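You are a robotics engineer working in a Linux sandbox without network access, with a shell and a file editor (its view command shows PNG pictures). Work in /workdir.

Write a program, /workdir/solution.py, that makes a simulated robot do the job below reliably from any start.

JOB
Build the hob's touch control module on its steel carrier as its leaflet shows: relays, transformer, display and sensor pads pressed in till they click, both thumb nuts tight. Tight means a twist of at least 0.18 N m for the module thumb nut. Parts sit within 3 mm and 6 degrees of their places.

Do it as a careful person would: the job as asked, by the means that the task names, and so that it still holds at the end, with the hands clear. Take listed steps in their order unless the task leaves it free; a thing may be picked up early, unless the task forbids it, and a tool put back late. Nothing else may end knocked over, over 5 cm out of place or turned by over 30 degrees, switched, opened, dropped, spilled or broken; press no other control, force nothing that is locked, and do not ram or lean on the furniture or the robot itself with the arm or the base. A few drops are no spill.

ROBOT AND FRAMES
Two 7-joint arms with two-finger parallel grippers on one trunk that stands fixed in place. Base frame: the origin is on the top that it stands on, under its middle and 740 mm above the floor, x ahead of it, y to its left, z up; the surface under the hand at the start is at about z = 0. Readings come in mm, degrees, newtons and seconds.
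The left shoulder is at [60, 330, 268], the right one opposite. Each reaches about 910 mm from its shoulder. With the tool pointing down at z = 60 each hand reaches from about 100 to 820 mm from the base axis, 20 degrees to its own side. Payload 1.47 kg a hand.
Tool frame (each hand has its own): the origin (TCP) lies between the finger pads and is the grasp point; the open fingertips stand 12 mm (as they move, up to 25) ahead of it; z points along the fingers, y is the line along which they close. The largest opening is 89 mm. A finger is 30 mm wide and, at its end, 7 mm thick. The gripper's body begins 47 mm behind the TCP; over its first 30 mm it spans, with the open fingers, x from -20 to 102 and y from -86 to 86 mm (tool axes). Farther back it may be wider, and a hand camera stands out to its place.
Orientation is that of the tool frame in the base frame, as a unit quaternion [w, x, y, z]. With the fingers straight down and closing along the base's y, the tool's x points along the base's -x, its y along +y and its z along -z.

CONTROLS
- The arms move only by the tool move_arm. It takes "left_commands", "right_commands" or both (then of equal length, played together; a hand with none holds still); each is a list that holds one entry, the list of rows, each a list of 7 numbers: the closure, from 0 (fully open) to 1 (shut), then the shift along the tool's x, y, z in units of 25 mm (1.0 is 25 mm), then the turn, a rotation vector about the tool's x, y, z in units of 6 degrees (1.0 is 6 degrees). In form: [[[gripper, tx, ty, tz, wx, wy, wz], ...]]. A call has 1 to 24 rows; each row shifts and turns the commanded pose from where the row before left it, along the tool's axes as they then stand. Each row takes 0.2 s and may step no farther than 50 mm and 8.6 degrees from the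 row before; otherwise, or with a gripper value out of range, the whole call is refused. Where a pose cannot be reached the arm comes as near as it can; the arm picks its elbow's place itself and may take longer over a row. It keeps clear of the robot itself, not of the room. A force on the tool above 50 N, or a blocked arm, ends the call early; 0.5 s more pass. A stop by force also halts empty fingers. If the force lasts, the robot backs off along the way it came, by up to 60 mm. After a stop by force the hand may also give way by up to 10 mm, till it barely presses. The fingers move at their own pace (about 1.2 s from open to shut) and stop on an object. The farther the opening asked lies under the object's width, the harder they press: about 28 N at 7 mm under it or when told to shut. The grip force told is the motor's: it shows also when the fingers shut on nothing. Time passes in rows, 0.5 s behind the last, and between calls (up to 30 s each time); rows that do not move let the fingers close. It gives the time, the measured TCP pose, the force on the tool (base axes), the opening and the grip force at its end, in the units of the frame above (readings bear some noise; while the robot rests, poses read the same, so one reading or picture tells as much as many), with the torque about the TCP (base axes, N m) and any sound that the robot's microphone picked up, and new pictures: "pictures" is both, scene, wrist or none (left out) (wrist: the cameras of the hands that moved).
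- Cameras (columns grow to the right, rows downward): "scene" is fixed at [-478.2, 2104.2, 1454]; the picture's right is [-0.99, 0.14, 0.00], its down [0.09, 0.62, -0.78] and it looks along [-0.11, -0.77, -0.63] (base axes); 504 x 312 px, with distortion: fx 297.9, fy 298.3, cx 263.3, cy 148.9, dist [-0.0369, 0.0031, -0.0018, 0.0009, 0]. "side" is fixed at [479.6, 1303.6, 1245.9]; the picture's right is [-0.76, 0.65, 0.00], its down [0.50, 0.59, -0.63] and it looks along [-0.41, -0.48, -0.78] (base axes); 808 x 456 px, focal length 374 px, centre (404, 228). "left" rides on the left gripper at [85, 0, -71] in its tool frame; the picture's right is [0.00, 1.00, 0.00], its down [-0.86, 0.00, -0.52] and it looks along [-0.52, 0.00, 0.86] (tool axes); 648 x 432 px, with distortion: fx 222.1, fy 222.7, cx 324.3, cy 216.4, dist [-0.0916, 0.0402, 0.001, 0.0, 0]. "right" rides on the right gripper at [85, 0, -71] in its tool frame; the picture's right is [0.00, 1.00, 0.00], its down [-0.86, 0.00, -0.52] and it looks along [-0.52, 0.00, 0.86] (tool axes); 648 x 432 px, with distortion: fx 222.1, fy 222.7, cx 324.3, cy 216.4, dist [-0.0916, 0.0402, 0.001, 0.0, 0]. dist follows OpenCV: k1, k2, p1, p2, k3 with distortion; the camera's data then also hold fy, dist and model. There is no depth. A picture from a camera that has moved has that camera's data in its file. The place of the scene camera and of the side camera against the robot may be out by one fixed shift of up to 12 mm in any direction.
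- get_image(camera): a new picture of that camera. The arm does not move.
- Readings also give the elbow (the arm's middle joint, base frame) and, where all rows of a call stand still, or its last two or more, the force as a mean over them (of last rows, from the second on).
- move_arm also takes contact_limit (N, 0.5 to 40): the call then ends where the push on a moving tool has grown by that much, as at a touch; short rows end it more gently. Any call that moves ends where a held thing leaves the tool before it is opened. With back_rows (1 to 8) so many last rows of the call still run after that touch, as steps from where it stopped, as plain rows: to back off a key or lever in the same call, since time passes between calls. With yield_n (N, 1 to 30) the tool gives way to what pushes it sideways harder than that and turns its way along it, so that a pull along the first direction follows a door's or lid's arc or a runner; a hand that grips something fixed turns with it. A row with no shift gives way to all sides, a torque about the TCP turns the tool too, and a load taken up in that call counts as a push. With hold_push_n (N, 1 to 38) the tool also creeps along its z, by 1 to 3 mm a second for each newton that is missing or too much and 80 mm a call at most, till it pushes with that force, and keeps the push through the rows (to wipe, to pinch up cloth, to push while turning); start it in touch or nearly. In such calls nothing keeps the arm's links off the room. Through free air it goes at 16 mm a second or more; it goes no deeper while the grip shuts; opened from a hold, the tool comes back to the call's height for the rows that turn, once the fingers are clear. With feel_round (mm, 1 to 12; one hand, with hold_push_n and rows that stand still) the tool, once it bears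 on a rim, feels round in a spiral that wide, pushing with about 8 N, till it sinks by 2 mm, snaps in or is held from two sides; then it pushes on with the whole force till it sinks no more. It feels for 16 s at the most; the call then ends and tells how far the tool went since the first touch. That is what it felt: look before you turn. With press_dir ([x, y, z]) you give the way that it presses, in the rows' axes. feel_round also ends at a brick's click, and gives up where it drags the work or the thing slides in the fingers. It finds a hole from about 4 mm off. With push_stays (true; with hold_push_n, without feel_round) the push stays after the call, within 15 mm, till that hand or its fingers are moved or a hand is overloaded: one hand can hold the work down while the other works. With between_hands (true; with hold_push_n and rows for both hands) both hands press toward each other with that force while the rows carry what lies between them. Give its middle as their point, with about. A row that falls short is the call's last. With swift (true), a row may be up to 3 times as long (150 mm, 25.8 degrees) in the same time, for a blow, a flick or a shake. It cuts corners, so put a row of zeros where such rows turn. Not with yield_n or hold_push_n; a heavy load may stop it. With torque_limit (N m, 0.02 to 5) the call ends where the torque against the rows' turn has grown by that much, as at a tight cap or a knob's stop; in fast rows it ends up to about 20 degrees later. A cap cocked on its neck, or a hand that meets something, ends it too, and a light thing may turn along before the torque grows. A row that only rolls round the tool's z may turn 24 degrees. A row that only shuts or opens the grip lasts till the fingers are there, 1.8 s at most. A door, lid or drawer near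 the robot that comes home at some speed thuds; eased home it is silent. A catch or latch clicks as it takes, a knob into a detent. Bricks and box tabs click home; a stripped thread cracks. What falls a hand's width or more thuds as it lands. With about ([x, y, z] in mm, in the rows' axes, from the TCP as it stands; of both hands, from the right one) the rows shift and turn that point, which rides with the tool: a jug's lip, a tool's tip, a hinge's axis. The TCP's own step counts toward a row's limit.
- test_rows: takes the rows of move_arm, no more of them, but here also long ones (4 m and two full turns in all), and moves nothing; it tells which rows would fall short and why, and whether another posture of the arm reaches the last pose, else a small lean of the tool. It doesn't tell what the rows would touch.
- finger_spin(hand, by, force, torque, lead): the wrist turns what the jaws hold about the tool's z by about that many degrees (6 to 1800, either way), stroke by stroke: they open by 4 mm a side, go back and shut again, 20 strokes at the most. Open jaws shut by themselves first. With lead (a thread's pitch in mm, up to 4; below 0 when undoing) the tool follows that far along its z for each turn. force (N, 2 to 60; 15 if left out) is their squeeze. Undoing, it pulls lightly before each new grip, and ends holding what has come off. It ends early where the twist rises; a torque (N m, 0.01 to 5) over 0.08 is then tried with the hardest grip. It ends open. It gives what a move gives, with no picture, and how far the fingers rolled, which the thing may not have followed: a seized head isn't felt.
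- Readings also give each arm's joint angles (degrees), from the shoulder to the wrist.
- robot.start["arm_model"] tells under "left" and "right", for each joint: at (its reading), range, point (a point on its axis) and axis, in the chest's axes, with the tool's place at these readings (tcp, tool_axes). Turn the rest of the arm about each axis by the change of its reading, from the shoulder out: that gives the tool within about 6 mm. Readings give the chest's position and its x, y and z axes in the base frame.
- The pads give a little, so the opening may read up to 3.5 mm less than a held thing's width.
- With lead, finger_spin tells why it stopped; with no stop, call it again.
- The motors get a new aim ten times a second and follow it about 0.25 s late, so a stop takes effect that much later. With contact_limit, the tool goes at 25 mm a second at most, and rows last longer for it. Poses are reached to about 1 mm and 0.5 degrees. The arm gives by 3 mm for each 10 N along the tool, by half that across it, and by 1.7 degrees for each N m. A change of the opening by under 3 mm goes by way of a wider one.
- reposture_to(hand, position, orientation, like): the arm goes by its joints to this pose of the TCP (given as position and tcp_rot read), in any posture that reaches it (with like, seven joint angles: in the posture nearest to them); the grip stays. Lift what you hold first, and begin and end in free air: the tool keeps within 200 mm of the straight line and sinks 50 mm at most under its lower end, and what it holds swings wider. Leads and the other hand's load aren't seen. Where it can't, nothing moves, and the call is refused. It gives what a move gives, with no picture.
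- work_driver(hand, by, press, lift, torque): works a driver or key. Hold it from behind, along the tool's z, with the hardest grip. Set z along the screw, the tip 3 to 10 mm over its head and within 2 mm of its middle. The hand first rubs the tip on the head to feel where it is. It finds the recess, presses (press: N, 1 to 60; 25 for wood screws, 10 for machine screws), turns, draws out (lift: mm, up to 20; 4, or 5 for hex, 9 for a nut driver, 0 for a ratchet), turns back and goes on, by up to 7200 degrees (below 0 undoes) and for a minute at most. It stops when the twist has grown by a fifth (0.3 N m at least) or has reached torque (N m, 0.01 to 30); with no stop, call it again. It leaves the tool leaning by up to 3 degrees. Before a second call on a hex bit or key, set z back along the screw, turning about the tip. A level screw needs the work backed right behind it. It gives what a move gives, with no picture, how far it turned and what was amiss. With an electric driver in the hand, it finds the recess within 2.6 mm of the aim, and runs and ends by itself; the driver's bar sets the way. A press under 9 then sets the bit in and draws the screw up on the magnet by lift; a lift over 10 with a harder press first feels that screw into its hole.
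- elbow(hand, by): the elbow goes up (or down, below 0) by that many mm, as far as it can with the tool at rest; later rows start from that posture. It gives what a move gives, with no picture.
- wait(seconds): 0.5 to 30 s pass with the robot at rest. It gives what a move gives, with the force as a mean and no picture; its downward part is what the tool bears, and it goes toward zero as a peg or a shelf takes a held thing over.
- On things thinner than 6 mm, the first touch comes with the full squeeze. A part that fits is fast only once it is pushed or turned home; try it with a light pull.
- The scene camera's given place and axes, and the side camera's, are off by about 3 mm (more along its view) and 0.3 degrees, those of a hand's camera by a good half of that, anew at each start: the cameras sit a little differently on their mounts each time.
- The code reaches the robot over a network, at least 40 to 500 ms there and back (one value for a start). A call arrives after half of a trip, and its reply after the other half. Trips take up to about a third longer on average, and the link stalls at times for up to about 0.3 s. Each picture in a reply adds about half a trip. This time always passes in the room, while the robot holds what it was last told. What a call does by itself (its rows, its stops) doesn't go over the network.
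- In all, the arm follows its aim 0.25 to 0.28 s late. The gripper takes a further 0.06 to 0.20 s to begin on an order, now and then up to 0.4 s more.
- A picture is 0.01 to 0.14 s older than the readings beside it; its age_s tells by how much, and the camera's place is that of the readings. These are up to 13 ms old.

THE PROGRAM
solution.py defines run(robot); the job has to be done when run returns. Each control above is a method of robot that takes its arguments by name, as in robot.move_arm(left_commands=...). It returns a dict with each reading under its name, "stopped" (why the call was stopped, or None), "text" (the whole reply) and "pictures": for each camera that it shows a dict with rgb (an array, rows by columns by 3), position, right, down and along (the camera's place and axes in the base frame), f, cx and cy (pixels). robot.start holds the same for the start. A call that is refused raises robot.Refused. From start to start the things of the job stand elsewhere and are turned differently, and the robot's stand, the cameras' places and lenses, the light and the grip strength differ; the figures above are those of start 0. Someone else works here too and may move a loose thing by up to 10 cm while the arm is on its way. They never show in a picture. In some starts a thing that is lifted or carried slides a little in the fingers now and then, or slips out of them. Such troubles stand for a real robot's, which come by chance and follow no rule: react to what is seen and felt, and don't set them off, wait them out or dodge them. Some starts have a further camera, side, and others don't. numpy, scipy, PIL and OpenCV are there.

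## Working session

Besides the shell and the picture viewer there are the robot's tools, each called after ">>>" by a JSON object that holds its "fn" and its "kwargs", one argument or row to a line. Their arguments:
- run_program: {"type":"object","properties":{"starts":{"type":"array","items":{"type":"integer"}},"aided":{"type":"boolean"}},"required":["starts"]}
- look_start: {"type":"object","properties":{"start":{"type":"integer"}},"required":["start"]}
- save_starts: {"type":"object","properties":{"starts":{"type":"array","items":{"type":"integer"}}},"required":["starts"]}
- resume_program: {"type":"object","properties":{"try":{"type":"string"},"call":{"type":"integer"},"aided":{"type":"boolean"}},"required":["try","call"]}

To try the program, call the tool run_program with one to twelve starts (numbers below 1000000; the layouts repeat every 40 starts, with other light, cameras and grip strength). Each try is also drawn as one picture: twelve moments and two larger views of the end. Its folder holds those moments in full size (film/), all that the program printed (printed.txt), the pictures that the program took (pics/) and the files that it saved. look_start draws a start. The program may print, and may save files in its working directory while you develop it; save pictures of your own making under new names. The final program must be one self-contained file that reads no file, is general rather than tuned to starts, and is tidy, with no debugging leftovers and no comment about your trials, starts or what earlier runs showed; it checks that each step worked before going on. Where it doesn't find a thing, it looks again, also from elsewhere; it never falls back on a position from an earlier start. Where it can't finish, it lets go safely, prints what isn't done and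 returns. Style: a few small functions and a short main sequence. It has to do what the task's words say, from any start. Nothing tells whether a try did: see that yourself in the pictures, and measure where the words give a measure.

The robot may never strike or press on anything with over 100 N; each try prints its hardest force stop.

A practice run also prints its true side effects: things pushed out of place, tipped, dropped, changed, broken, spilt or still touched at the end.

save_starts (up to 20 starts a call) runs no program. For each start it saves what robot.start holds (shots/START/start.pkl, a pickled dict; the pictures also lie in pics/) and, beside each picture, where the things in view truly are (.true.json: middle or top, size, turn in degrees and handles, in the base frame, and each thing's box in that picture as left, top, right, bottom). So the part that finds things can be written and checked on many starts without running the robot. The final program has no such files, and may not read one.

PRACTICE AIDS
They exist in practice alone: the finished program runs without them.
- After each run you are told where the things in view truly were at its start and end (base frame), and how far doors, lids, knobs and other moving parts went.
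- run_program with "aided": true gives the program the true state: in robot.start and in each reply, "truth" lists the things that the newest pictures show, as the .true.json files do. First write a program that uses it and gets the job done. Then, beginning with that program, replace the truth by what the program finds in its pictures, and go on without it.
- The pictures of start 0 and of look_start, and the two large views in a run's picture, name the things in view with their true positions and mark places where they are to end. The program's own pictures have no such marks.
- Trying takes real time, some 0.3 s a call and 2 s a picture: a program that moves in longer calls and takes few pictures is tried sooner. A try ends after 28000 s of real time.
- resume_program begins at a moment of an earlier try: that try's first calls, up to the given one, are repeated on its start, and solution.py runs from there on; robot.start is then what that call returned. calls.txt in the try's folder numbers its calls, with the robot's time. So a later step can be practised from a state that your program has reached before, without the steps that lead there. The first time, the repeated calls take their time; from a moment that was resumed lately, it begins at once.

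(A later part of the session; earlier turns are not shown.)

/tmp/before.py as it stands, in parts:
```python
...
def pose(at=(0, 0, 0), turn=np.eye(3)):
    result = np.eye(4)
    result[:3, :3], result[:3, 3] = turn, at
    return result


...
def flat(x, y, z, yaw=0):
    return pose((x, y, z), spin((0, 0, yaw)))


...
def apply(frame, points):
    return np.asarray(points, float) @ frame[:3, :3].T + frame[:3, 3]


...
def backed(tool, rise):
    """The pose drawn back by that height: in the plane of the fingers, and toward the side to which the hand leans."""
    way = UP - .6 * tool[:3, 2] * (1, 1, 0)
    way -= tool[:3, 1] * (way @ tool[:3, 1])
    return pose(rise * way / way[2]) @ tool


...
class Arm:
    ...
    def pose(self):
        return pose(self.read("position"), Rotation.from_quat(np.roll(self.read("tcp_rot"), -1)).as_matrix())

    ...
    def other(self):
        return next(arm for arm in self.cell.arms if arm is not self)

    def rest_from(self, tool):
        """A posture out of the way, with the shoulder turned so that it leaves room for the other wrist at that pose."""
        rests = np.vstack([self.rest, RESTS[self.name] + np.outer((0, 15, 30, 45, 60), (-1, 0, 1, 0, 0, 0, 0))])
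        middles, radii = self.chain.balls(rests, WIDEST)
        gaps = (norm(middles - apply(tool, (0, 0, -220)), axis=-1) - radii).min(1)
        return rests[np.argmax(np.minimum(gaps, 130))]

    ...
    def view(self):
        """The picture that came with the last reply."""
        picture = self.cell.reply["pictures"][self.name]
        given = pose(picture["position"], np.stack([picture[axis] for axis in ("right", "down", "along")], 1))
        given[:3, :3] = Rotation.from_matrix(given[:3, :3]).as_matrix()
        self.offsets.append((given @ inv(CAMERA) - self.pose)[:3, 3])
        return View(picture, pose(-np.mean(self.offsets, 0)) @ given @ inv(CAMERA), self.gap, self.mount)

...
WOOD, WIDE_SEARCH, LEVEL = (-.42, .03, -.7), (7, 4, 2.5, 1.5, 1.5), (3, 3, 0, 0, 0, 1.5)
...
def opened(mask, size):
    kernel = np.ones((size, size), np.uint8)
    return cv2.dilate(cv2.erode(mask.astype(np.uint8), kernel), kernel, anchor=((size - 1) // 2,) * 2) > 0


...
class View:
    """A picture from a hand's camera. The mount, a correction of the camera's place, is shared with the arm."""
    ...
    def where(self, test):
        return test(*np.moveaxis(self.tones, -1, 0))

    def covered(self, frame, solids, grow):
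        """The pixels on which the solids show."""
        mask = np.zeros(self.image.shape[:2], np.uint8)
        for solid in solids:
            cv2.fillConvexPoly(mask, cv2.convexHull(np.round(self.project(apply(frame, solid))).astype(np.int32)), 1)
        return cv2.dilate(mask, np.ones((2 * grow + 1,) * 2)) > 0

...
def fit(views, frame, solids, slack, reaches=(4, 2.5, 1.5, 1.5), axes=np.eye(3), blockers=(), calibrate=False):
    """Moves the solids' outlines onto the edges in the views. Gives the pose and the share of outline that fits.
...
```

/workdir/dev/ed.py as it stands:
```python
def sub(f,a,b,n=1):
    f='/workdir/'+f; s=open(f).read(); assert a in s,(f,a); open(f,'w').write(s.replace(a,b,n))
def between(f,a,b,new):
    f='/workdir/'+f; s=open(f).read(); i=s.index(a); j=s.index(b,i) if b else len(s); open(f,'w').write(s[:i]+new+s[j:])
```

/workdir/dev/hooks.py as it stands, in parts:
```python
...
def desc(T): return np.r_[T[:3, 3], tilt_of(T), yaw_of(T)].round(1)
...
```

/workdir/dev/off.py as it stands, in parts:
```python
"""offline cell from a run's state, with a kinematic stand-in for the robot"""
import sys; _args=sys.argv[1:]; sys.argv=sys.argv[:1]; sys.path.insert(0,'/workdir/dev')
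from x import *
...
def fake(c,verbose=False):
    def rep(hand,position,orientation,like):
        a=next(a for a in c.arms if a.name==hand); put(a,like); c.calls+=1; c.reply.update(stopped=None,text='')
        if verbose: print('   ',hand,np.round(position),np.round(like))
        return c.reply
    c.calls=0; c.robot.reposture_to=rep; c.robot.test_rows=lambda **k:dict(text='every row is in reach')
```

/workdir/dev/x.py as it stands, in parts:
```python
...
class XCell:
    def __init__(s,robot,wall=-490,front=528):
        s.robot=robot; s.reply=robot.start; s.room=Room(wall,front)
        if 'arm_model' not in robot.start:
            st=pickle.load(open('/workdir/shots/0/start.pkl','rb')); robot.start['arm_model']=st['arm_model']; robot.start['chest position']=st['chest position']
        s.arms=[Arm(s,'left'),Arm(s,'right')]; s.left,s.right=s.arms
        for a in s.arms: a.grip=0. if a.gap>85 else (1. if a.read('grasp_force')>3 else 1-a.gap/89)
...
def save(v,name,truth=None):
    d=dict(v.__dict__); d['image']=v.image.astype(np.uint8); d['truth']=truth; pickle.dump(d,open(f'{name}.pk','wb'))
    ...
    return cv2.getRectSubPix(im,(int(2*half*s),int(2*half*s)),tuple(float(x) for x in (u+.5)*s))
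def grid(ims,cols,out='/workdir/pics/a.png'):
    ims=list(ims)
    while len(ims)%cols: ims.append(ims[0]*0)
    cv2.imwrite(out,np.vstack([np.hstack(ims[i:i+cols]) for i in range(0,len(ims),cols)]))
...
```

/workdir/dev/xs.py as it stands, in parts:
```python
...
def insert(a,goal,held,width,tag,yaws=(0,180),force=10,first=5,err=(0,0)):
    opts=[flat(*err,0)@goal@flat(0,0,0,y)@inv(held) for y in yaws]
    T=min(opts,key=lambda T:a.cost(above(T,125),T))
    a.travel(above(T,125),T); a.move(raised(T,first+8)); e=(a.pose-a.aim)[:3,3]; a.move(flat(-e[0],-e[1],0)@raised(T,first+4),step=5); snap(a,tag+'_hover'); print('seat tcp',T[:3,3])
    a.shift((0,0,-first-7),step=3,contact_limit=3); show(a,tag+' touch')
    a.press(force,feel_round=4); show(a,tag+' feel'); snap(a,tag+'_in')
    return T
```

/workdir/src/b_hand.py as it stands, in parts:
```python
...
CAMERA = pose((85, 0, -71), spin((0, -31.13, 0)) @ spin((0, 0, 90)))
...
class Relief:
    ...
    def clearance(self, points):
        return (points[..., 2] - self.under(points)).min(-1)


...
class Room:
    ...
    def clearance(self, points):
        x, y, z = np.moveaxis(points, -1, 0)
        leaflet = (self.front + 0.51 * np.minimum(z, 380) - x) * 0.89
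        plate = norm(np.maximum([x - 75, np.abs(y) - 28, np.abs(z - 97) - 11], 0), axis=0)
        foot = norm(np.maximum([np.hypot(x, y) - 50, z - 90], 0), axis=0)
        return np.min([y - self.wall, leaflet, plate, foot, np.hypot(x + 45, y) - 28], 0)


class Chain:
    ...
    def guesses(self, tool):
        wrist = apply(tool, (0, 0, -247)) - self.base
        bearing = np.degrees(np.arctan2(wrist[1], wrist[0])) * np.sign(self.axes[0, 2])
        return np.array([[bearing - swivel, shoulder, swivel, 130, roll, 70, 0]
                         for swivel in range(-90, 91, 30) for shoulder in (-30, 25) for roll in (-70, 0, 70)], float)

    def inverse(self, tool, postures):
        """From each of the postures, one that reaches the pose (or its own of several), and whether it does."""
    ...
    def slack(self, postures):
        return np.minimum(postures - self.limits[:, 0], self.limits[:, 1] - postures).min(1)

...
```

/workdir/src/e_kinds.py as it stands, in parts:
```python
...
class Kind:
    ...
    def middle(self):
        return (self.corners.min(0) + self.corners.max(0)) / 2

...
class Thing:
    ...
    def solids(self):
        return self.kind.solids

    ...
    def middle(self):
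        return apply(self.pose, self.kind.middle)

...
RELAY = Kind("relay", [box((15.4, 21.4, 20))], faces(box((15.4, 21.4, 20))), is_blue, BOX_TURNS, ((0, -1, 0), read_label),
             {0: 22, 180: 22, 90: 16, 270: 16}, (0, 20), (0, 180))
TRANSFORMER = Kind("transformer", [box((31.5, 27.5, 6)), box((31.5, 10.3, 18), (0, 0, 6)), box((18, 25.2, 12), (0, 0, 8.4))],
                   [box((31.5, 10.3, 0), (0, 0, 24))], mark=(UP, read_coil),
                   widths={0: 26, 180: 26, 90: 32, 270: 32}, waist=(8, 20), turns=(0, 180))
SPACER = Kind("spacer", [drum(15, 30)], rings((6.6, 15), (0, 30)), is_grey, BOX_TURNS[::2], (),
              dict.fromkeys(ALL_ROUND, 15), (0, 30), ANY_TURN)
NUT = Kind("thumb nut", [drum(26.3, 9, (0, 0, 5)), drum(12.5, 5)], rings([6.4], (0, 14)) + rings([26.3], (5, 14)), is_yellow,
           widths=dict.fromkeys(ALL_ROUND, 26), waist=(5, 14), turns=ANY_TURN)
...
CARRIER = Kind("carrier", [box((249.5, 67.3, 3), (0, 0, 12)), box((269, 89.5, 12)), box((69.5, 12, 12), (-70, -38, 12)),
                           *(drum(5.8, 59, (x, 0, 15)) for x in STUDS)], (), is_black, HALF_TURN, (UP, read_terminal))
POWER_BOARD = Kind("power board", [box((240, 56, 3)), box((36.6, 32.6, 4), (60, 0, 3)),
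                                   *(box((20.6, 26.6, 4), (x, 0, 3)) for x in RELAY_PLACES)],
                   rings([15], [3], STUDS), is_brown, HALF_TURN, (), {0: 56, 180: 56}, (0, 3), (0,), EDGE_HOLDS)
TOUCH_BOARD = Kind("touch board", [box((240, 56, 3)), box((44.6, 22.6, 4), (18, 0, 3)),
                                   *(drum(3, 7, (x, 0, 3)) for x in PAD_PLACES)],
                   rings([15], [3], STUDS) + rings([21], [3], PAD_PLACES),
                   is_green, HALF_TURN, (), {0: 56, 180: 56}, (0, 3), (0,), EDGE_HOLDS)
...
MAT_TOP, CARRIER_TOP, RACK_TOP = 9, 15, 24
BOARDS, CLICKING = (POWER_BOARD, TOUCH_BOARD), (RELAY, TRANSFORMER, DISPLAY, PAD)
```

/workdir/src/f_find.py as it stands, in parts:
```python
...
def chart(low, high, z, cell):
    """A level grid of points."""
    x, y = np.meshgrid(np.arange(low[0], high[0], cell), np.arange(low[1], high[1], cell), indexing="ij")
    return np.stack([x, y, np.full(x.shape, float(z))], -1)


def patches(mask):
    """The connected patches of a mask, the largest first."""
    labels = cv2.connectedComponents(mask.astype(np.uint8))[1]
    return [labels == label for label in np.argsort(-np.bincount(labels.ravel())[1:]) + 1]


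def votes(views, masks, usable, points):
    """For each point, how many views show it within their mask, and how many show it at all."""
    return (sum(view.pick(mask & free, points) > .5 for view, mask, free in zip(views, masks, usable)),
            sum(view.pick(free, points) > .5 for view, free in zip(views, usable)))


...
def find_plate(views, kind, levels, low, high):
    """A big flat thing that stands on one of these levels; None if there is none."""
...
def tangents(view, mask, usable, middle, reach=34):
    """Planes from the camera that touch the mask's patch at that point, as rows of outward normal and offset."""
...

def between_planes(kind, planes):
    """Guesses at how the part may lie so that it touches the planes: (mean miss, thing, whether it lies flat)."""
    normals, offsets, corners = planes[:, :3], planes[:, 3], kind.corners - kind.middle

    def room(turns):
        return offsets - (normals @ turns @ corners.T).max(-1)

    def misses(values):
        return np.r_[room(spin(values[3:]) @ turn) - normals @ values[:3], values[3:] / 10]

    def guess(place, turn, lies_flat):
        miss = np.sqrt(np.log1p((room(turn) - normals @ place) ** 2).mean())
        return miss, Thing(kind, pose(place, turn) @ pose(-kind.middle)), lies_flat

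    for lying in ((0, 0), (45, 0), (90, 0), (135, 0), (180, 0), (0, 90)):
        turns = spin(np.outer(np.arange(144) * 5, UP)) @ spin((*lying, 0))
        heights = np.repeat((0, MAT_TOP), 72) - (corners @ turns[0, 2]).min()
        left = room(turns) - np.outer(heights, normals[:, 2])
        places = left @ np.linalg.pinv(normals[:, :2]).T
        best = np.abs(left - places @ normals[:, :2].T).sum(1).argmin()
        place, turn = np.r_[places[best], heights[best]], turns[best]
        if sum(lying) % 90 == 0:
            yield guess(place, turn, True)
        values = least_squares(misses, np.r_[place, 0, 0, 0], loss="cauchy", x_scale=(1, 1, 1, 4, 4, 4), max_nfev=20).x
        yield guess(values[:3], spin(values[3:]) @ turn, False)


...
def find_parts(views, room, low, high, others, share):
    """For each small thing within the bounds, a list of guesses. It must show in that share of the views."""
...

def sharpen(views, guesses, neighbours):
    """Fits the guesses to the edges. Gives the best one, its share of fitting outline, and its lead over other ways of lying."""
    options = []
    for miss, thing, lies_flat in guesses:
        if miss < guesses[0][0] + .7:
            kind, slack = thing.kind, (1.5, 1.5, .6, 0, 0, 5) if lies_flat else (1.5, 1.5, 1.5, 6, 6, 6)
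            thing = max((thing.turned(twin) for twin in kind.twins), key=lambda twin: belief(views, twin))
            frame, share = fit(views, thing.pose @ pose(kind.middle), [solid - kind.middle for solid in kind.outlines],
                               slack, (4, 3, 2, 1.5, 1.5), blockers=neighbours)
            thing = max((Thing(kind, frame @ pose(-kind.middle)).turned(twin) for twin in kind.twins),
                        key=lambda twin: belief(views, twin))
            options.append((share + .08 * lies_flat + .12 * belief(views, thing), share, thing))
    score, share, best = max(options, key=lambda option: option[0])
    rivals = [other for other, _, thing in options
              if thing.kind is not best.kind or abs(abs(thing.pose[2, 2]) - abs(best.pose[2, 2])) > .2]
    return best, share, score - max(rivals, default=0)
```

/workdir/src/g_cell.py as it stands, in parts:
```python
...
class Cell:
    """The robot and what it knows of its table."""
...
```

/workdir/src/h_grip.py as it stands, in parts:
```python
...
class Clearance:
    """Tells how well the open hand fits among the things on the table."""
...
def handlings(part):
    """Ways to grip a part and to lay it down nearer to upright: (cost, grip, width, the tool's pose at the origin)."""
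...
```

```bash
cd /workdir; sed -n 168,184p runs/054_start127/calls.txt | cut -c1-260; cat > dev/pv.py <<'EOF'
"""views from a clean run's pics"""
import sys; sys.path.insert(0,'/workdir/dev')
from off import *
import json,glob,os
from PIL import Image
def load(run,lo,hi,gap=89,mounts=None):
    mounts=mounts if mounts is not None else {'left':np.zeros(6),'right':np.zeros(6)}
    out={}
    for f in sorted(glob.glob(f'/workdir/runs/{run}/pics/*.json')):
        n,cam=os.path.basename(f)[:-5].split('_'); n=int(n)
        if cam in mounts and lo<=n<=hi:
            p=json.load(open(f)); p['rgb']=np.array(Image.open(f[:-5]+'.png').convert('RGB'))
            given=pose(p['position'],np.stack([p[a] for a in('right','down','along')],1)); given[:3,:3]=Rotation.from_matrix(given[:3,:3]).as_matrix()
            out[n]=View(p,given@inv(CAMERA),gap,mounts[cam]); out[n].cam=cam
    return dict(sorted(out.items()))
def listing(run,lo,hi):
    L=[]
    for f in glob.glob(f'/workdir/runs/{run}/pics/*.json'):
        n,cam=os.path.basename(f)[:-5].split('_'); n=int(n)
        if lo<=n<=hi: L.append((n,cam[0],np.round(json.load(open(f))['position']).astype(int).tolist()))
    print(' '.join(f'{n}{c}{p}'.replace(' ','') for n,c,p in sorted(L)))
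def sheet(views,path='/workdir/pics/a.png',cols=3):
    ims=[v.image.astype(np.uint8) if hasattr(v,'image') else v for v in views]; ims+=[0*ims[0]]*(-len(ims)%cols)
    Image.fromarray(np.vstack([np.hstack(ims[i:i+cols]) for i in range(0,len(ims),cols)])).save(path)
EOF
cd dev; export OMP_NUM_THREADS=1 OPENBLAS_NUM_THREADS=1; python - <<'EOF'
from pv import *
listing('054_start130',380,560); print(); listing('054_start157',0,420)
EOF
cat x.py | head -40; grep -n "left the tool" ../runs/054_start*/calls.txt | cut -c1-200; sed -n 1,3p ../runs/054_start157/calls.txt
```

```text
168 309.5 s reposture_to
169 311.9 s reposture_to
170 314.3 s reposture_to
171 315.6 s move_arm
172 316.7 s move_arm
173 318.5 s reposture_to
174 319.9 s move_arm
175 320.9 s move_arm
176 322.9 s reposture_to
177 324.2 s move_arm
178 325.3 s move_arm
179 326.9 s reposture_to
180 328.2 s move_arm
181 329.3 s move_arm
182 331.1 s move_arm
183 333.3 s reposture_to
184 336.2 s reposture_to
383l[254,-214,245] 386l[299,-310,205] 392l[349,468,301] 395l[176,430,301] 398l[192,282,302] 401l[350,281,302] 404l[388,112,302] 407l[197,96,301] 415r[160,-181,302] 418r[388,-181,301] 421r[350,-350,301] 424r[192,-351,302] 427r[380,-358,117] 436l[199,-413,180] 440l[194,-297,117] 446l[187,-285,135] 451l[184,-286,101] 464l[158,107,163] 466l[157,106,141] 477l[387,375,310] 480l[229,375,310] 483l[174,244,310] 486l[349,205,310] 489l[349,20,310] 492l[104,59,310] 499r[160,-182,311] 503r[388,-183,310] 506r[349,-352,310] 509r[191,-352,310] 516l[278,-322,117] 520l[253,-214,246] 523l[298,-310,205] 529l[347,470,319] 532l[173,431,318] 535l[190,284,319] 538l[388,301,318] 541l[428,99,319] 544l[103,58,318] 552r[160,-184,319] 555r[388,-184,318] 558r[348,-353,318]

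0l[274,156,414] 0r[319,-225,384] 0s[-316,2098,572] 0s[548,31,1421] 8l[302,390,310] 12l[230,374,310] 16l[175,243,310] 19l[301,204,310] 23l[285,57,310] 27l[105,57,310] 36r[159,-183,311] 40r[340,-183,310] 44r[301,-352,311] 47r[191,-353,310] 51r[291,88,195] 56r[195,255,195] 60r[99,89,195] 68l[250,49,195] 72l[119,144,244] 76l[233,210,244] 80l[250,48,195] 89r[250,241,195] 92r[83,144,195] 100l[328,539,195] 103l[226,401,244] 107l[158,520,244] 113l[244,562,144] 121l[243,563,110] 132l[176,228,191] 134l[174,227,167] 156l[392,-115,116] 160l[328,-226,116] 165l[275,-120,180] 176r[297,-73,145] 184r[294,-73,111] 202l[301,469,319] 205l[175,429,318] 208l[191,283,318] 211l[300,283,318] 215l[339,115,318] 218l[159,114,318] 228r[160,-184,319] 231r[340,-184,319] 234r[300,-353,319] 238r[190,-353,319] 241r[461,17,117] 246r[397,129,118] 251r[333,20,116] 261l[351,-61,98] 266l[442,165,94] 277r[334,112,136] 285r[334,112,101] 303l[303,467,302] 306l[177,429,302] 309l[193,280,302] 312l[302,281,302] 315l[340,111,302] 319l[198,95,301] 329r[161,-181,302] 333r[340,-181,302] 336r[302,-351,302] 339r[192,-351,302] 342r[412,66,118] 347r[300,129,117] 352r[300,0,116] 359r[252,63,137] 367r[252,64,101] 379r[196,134,161] 402l[302,469,310] 405l[176,430,310] 408l[192,282,310] 411l[302,282,310] 414l[340,113,310] 417l[200,97,310]
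"""experiment support on top of the real core"""
import sys,pickle,glob,os,time
for _f in sorted(glob.glob('/workdir/src/[a-z]_*.py')):
    exec(compile(open(_f).read(),_f,'exec'),globals())
np.set_printoptions(precision=2,suppress=True,linewidth=160)
def desc(T): return np.r_[T[:3,3],Rotation.from_matrix(T[:3,:3]).as_euler('xyz',degrees=True)]
class XCell:
    def __init__(s,robot,wall=-490,front=528):
        s.robot=robot; s.reply=robot.start; s.room=Room(wall,front)
        if 'arm_model' not in robot.start:
            st=pickle.load(open('/workdir/shots/0/start.pkl','rb')); robot.start['arm_model']=st['arm_model']; robot.start['chest position']=st['chest position']
        s.arms=[Arm(s,'left'),Arm(s,'right')]; s.left,s.right=s.arms
        for a in s.arms: a.grip=0. if a.gap>85 else (1. if a.read('grasp_force')>3 else 1-a.gap/89)
def show(a,tag=''):
    r=a.cell.reply; h=a.name
    known=('t:','left_','right_','chest','left joints','right joints')
    print(tag,r['t'],np.array(r[h+'_position']),'F',r[h+'_wrist_force'],'T',r[h+'_torque'],'gap',r[h+'_finger_gap'],r[h+'_grasp_force'],[l[:150] for l in r['text'].split('\n') if not l.startswith(known)])
def snap(a,name):
    v=a.look(); a.cell.truth=a.cell.reply.get('truth'); save(v,name,a.cell.truth); return v
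def save(v,name,truth=None):
    d=dict(v.__dict__); d['image']=v.image.astype(np.uint8); d['truth']=truth; pickle.dump(d,open(f'{name}.pk','wb'))
def load(f,mount=None):
    d=pickle.load(open(f,'rb')); v=View.__new__(View); v.__dict__.update(d); v.image=v.image.astype(np.float32)
    if mount is not None: v.mount=mount
    return v
def tr(c,n): print('   truth',[(t['centre'],t['yaw'],t['tilt'],t['foot_top_z']) for t in c.truth if n in t['name']])
def picture(v,centre=None,half=60,s=4,gain=1.,outl=()):
    im=np.clip(255*(v.image[...,::-1]/255)**(1/gain),0,255).astype(np.uint8)
    im=cv2.resize(im,None,fx=s,fy=s,interpolation=cv2.INTER_CUBIC)
    for T,sol,col in outl:
        for u in v.project(apply(T,v.outline(T,sol)[0])): cv2.circle(im,tuple(np.round((u+.5)*s-.5).astype(int)),1,col,-1)
    if centre is None: return im
    u=v.project(np.array(centre,float)) if len(centre)==3 else np.array(centre)
    return cv2.getRectSubPix(im,(int(2*half*s),int(2*half*s)),tuple(float(x) for x in (u+.5)*s))
def grid(ims,cols,out='/workdir/pics/a.png'):
    ims=list(ims)
    while len(ims)%cols: ims.append(ims[0]*0)
    cv2.imwrite(out,np.vstack([np.hstack(ims[i:i+cols]) for i in range(0,len(ims),cols)]))
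def scatter(x,y,col,xr,yr,title='',size=450,tick=20):
    im=np.full((size,size,3),255,np.uint8); f=lambda a,b:(int((a-xr[0])/(xr[1]-xr[0])*size),int((yr[1]-b)/(yr[1]-yr[0])*size))
1 0.9 s move_arm
2 1.9 s move_arm
3 4.3 s reposture_to
```

```bash
cd /workdir/dev; export OMP_NUM_THREADS=1 OPENBLAS_NUM_THREADS=1; python - <<'EOF'
from pv import *
listing('054_start130',330,386);listing('054_start130',560,700)
V=load('054_start130',300,530)
ks=[k for k in V if k<=386][-6:]+[516,520,523]; print(ks)
sheet([V[k] for k in ks])
V=load('054_start157',370,480); print(list(V))
ks=[379,408,414,417]+[k for k in V if k>417][-5:]; print(ks); sheet([V[k] for k in ks],'/workdir/pics/b.png')
EOF
sed -n 121,147p ../runs/054_start127/calls.txt | tr '\n' ';'
```

```text
331l[290,-367,115] 339l[348,470,318] 342l[173,429,318] 345l[190,284,318] 348l[388,300,318] 351l[427,98,318] 354l[103,58,318] 362r[160,-184,319] 365r[387,-183,319] 368r[348,-353,319] 371r[190,-353,319] 379l[280,-321,116] 383l[254,-214,245] 386l[299,-310,205]
561r[190,-353,318] 568l[279,-321,118] 572l[254,-214,245] 575l[299,-309,204] 581l[349,467,301] 584l[176,430,302] 587l[192,282,302] 590l[350,282,301] 593l[388,111,301] 596l[197,96,301] 603r[160,-180,302] 606r[388,-181,301] 610r[350,-351,302] 613r[192,-351,302] 618l[348,468,310] 621l[174,429,310] 624l[191,283,310] 627l[388,299,310] 630l[426,97,310] 633l[198,98,310] 641r[160,-182,311] 644r[388,-182,311] 647r[348,-352,311] 650r[191,-352,311] 657l[279,-320,117] 661l[254,-215,245] 664l[300,-310,205] 670l[348,470,319] 673l[173,430,318] 676l[189,284,318] 679l[388,300,318] 682l[427,98,319] 685l[104,58,318] 692r[159,-184,319] 695r[388,-184,319] 698r[348,-352,318]
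[365, 368, 371, 379, 383, 386, 516, 520, 523]
[379, 402, 405, 408, 411, 414, 417, 427, 430, 433, 436, 439, 444, 449, 456, 460, 479]
[379, 408, 414, 417, 444, 449, 456, 460, 479]
121 231.2 s move_arm;122 233.0 s reposture_to;123 236.1 s reposture_to;124 237.4 s move_arm;125 238.4 s move_arm;126 240.3 s move_arm;127 242.7 s reposture_to;128 243.0 s test_rows;129 246.2 s move_arm;130 247.3 s move_arm;131 250.0 s move_arm;132 251.8 s move_arm;133 252.9 s move_arm;134 254.8 s move_arm;135 256.3 s move_arm;136 257.9 s reposture_to;137 259.4 s reposture_to;138 260.8 s reposture_to;139 262.2 s reposture_to;140 262.6 s test_rows;141 263.9 s move_arm;142 265.0 s move_arm;143 267.2 s move_arm;144 268.2 s move_arm;145 269.7 s move_arm;146 271.0 s move_arm;147 274.1 s reposture_to;
```

View /workdir/pics/a.png

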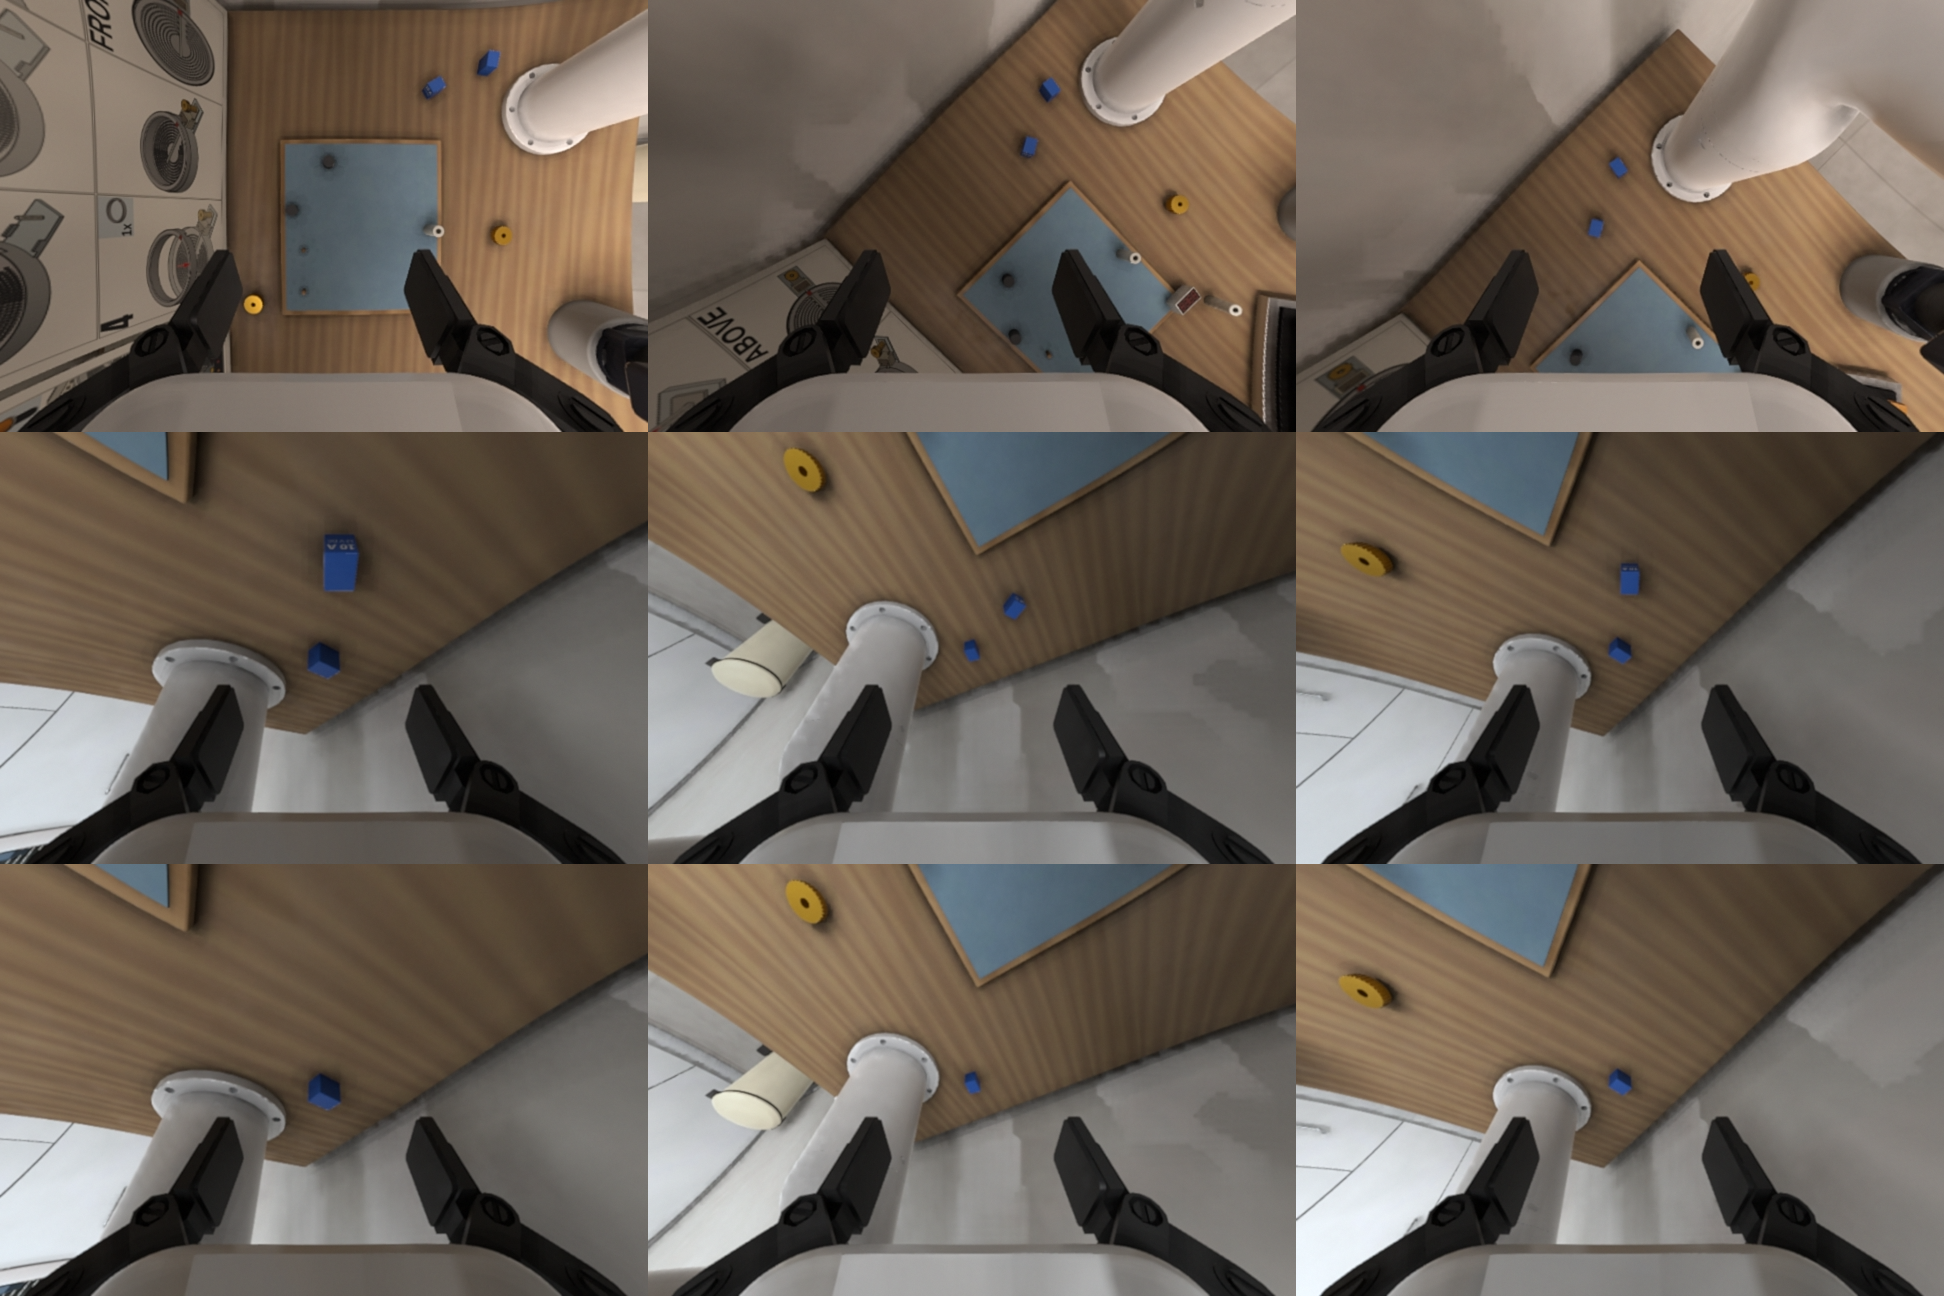

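View /workdir/pics/b.png

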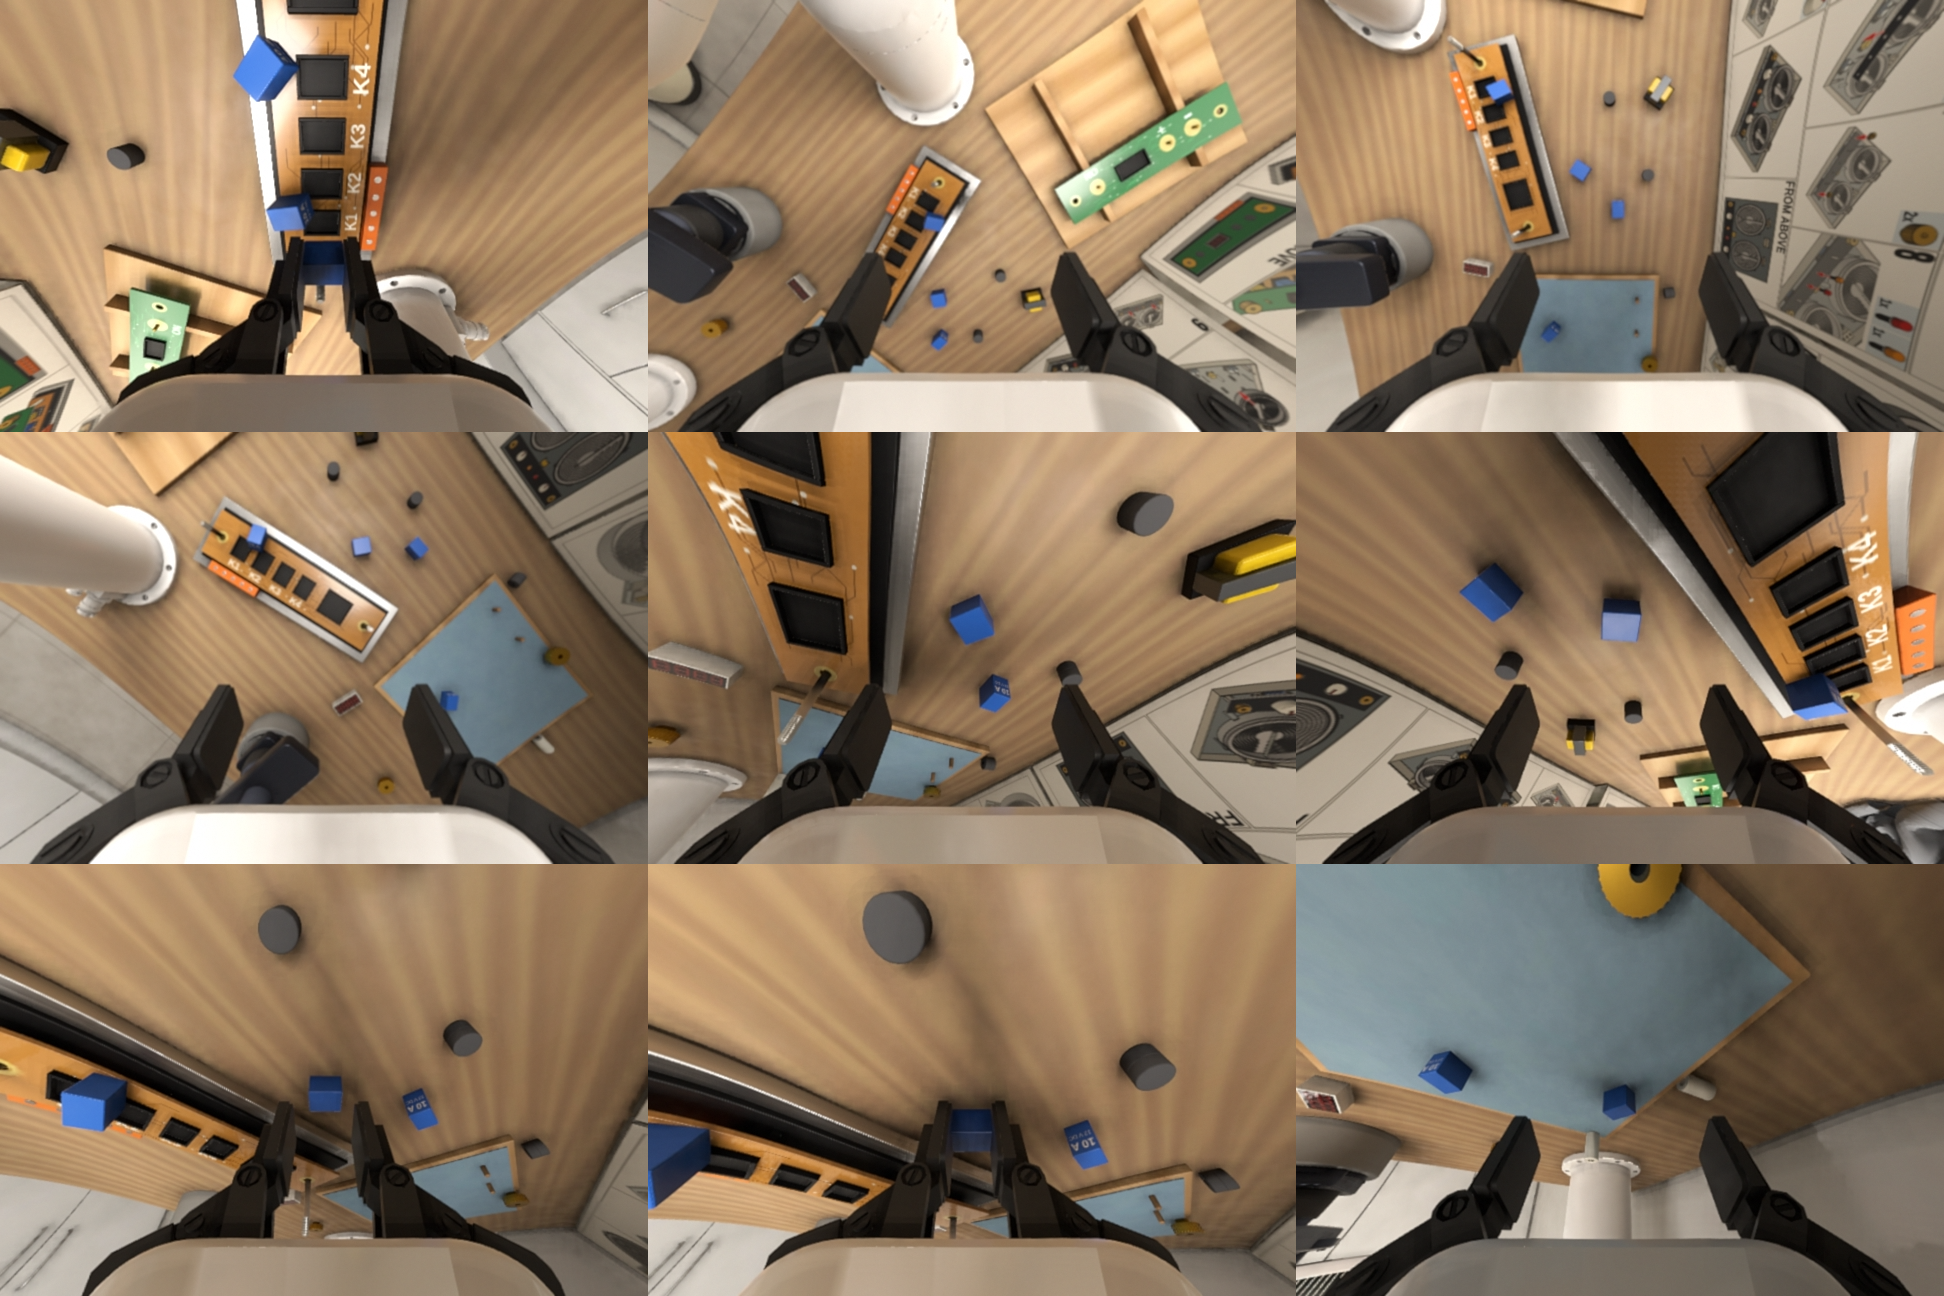

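```bash
cd /workdir/dev; export OMP_NUM_THREADS=1 OPENBLAS_NUM_THREADS=1; python - <<'EOF'
from ed import sub
sub('src/f_find.py','''def between_planes(kind, planes):
    """Guesses at how the part may lie so that it touches the planes: (mean miss, thing, whether it lies flat)."""''',
'''def between_planes(kind, planes, levels=(0, MAT_TOP)):
    """Guesses at how the part may lie so that it touches the planes: (mean miss, thing, whether it lies flat on either level)."""''')
sub('src/f_find.py','np.repeat((0, MAT_TOP), 72)','np.repeat(levels, 72)')
sub('src/f_find.py','''def sharpen(views''','''def stray_pixels(view, kind, module):
    """The pixels that may show a loose part of that kind on the module, and those on which that can be told."""
    mask, alike = view.where(kind.colour), np.zeros_like(view.clear)
    if kind not in (RELAY, NUT):
        mask = mask & view.foreground & ~view.where(is_brown) & ~view.where(is_green)
    for thing, solid in sorted(((thing, solid) for thing in module for solid in thing.solids),
                               key=lambda piece: apply(piece[0].pose, piece[1])[:, 2].max()):
        vivid = kind in (RELAY, NUT) or thing.kind in BOARDS and solid is thing.solids[0]
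        doubtful = thing.kind is kind or not vivid
        alike[view.covered(thing.pose, [solid], 2 * doubtful)] = doubtful
    return opened(mask & ~alike, 4), view.clear & ~(mask & alike)


def find_strays(views, kind, module, level):
    """For each loose part of that kind on the module, whose uppermost plate has that level, a list of guesses."""
    (masks, usable), found = zip(*(stray_pixels(view, kind, module) for view in views)), []
    points = apply(module[0].pose, chart((-140, -50), (141, 51), level + 8, 1.5))
    taken, seen = votes(views, masks, usable, points)
    for cells in (points[patch] for patch in patches(opened((taken >= 2) & (taken >= .8 * seen), 3))):
        planes = [tangents(view, mask, free, cells.mean(0)) for view, mask, free in zip(views, masks, usable)]
        if len(cells) > 20 and sum(len(some) > 8 for some in planes) >= 2:
            found.append(sorted(between_planes(kind, np.vstack(planes), (level, level + 4)), key=lambda guess: guess[0]))
    return [guesses for guesses in found if guesses[0][0] < 1.2 and guesses[0][1].middle[2] > level - 8]


def sharpen(views''')
EOF
cat > /tmp/t157.py <<'EOF'
from pv import *
def calib(run,mounts,rng,origin):
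    for cam,(lo,hi) in rng.items():
        vs=list(load(run,lo,hi,mounts=mounts).values()); fits=[]
        for offset in product((0,-3,3),(0,),(0,-4,4)):
            mounts[cam][:]=*offset,0,0,0
            fits.append((*fit(vs,origin,CARRIER.outlines,LEVEL,(12,*WIDE_SEARCH),calibrate=True),mounts[cam].copy()))
        origin,share,mounts[cam][:]=max(fits,key=lambda r:r[1]); print(cam,share,mounts[cam],desc(origin))
    return origin
run='054_start157'; M={'left':np.zeros(6),'right':np.zeros(6)}
o=calib(run,M,{'right':(51,60),'left':(68,76)},flat(194,145,0,-77))
module=[Thing(CARRIER,o),Thing(POWER_BOARD,o@flat(0,0,24))]
V=load(run,700,2000,mounts=M); ks=list(V)[-3:]; 
for vs in ([V[k] for k in ks],list(load(run,408,417,mounts=M).values())):
    print([v.eye for v in vs])
    for kind in (RELAY,TRANSFORMER,SPACER):
        t=time.time(); F=find_strays(vs,kind,module,27)
        for g in F:
            b,share,lead=sharpen(vs,g,module[2:]); print(kind.name,g[0][0],b.middle,desc(b.pose),share,lead)
        print(kind.name,len(F),time.time()-t)
run='054_start127'; M={'left':np.zeros(6),'right':np.zeros(6)}
listing(run,50,170)
o=calib(run,M,{'left':(71,79)},find_plate(list(load(run,9,48).values()),CARRIER,[0],(-50,-400),(500,700)).pose)
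for lo,hi in ((71,79),(183,200),(146,176)):
    vs=list(load(run,lo,hi,mounts=M).values())
    for kind,z in ((POWER_BOARD,24),(TOUCH_BOARD,57)):
        f,s=fit(vs,o@flat(0,0,z),kind.outlines,1.5); print(lo,kind.name,s,norm(apply(f,kind.corners)-apply(o@flat(0,0,z),kind.corners),axis=1).max())
EOF
cat > /tmp/t130.py <<'EOF'
from pv import *
r=R(); r.start=pickle.load(open('/workdir/shots/10/start.pkl','rb')); c=Cell(r); fake(c)
for a in c.arms: put(a,a.rest,89)
print(c.room,[a.chain.base for a in c.arms])
c.origin=flat(214,151,0,-142)
vs=list(load('054_start130',516,523).values()); p=np.array([130,-400,12])
F=find_parts(vs,c.room,p-70,p+70,c.furniture,.8)
part,s,l=sharpen(vs,F[0],[]); print(desc(part.pose),part.middle,s,l); c.parts=[part]; c.retries=5
pickle.dump(part.pose,open('/tmp/p130.pk','wb'))
cl=Clearance(c,part); seen=set()
for cost,grip,width,rel in sorted([*handlings(part)],key=lambda h:h[0]):
    tool=part.pose@grip; way=tuple(np.round(tool[:3,:3].ravel(),2))
    if way in seen: continue
    e=cl.cost(tool,width)
    if e<np.inf:
        seen.add(way); out=[]
        for a in c.arms:
            q,good=a.chain.inverse(tool,a.chain.guesses(tool)); q=(q[good]+180)%360-180
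            if len(q):
                room,body=a.clearance(q,width+11,a.other.rest_from(tool)); sl=a.chain.slack(q); i=np.minimum(np.minimum(room,body),sl).argmax(); out.append((a.name,round(room[i]),round(body[i]),round(sl[i]),round(a.cost(width+11,backed(tool,90),tool),1)))
        print(round(cost,1),width,'z',tool[:3,2],'x',tool[:3,0],round(e,1),out)
EOF
(PYTHONPATH=.:$PYTHONPATH timeout 100 python /tmp/t130.py > /tmp/o130 2>&1 &) ; PYTHONPATH=.:$PYTHONPATH timeout 100 python /tmp/t157.py; cat /tmp/o130
```

```text
right 0.693924675252352 [ 0.3   0.61 -1.26  0.04 -0.03 -0.03] [194.26 144.59   0.     0.     0.   -76.86]
left 0.6840977968709253 [ 0.69  0.66 -2.79  0.06  0.03 -0.11] [194.62 143.77   0.     0.     0.   -76.69]
[array([285.52, -13.87, 256.45]), array([286.54, 303.87, 256.15]), array([ 78.42, 145.1 , 285.19])]
relay 0.8924605650171378 [201.63 209.14  38.74] [199.4  208.78  29.   -12.5    3.76 -64.5 ] 0.7917408229364307 0.1754288785182564
relay 1 0.40329480171203613
transformer 0 0.01964855194091797
spacer 0 0.01633906364440918
[array([192.37, 282.7 , 313.16]), array([302.46, 282.82, 312.76]), array([341.2 , 112.6 , 312.96]), array([200.01,  96.44, 313.06])]
relay 0.9046583343060632 [199.61 206.52  40.56] [ 201.91  206.83   50.29 -167.26   -4.21  115.77] 0.6277894449144485 0.03369585797529828
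relay 1 0.46568799018859863
transformer 0 0.026056766510009766
spacer 0 0.023047208786010742
52r[274,76,195] 58r[179,242,194] 62r[83,76,195] 71l[232,34,194] 75l[100,130,244] 79l[214,196,244] 83l[231,34,195] 92r[232,225,194] 95r[65,130,195] 103l[310,492,194] 106l[209,354,244] 110l[140,472,243] 116l[178,594,149] 121l[181,597,116] 146l[273,-81,194] 151l[163,-273,195] 155l[88,-103,244] 161l[80,-167,131] 164l[80,-168,102]
left 0.6908384822141472 [-0.31 -1.24 -6.    0.14 -0.02 -0.14] [175.92 129.75   0.     0.     0.   -90.82]
71 power board 0.13984884833049435 6.152804273331595
71 touch board 0.19582362071378825 4.797097817813573
183 power board 0.6295177352920823 0.9699586967929427
183 touch board 0.2695135593650075 1.7519698109665058
146 power board 0.2096710688804342 2.117451518393206
146 touch board 0.17130494318331202 1.778284208556573
Room(wall=np.float64(-486.0), front=np.float64(531.0)) [array([ 59.9, 330.2,   0. ]), array([  59.9, -329.8,    0. ])]
[ 149.06 -396.4    -0.45    0.      0.    -10.9 ] [ 149.06 -396.4     9.55] 0.7807529583797839 0.1517417386549781
1.6 22 z [-0.  0. -1.] x [ 0.98 -0.19 -0.  ] 2 []
1.9 22 z [-0.1   0.02 -0.99] x [ 0.98 -0.19 -0.1 ] 0 [('right', 20, -66, -160, inf)]
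2.1 22 z [-0.2   0.04 -0.98] x [ 0.96 -0.18 -0.21] 0.8 [('right', 17, -36, -167, inf)]
2.8 22 z [-0.34  0.06 -0.94] x [ 0.92 -0.18 -0.34] 4.8 [('right', 16, -35, 1, inf)]
2.9 16 z [-0. -0. -1.] x [ 0.19  0.98 -0.  ] 2 []
3.6 22 z [-0.41  0.08 -0.91] x [-0.89  0.17  0.42] 9.1 [('right', 14, -11, 4, inf)]
```

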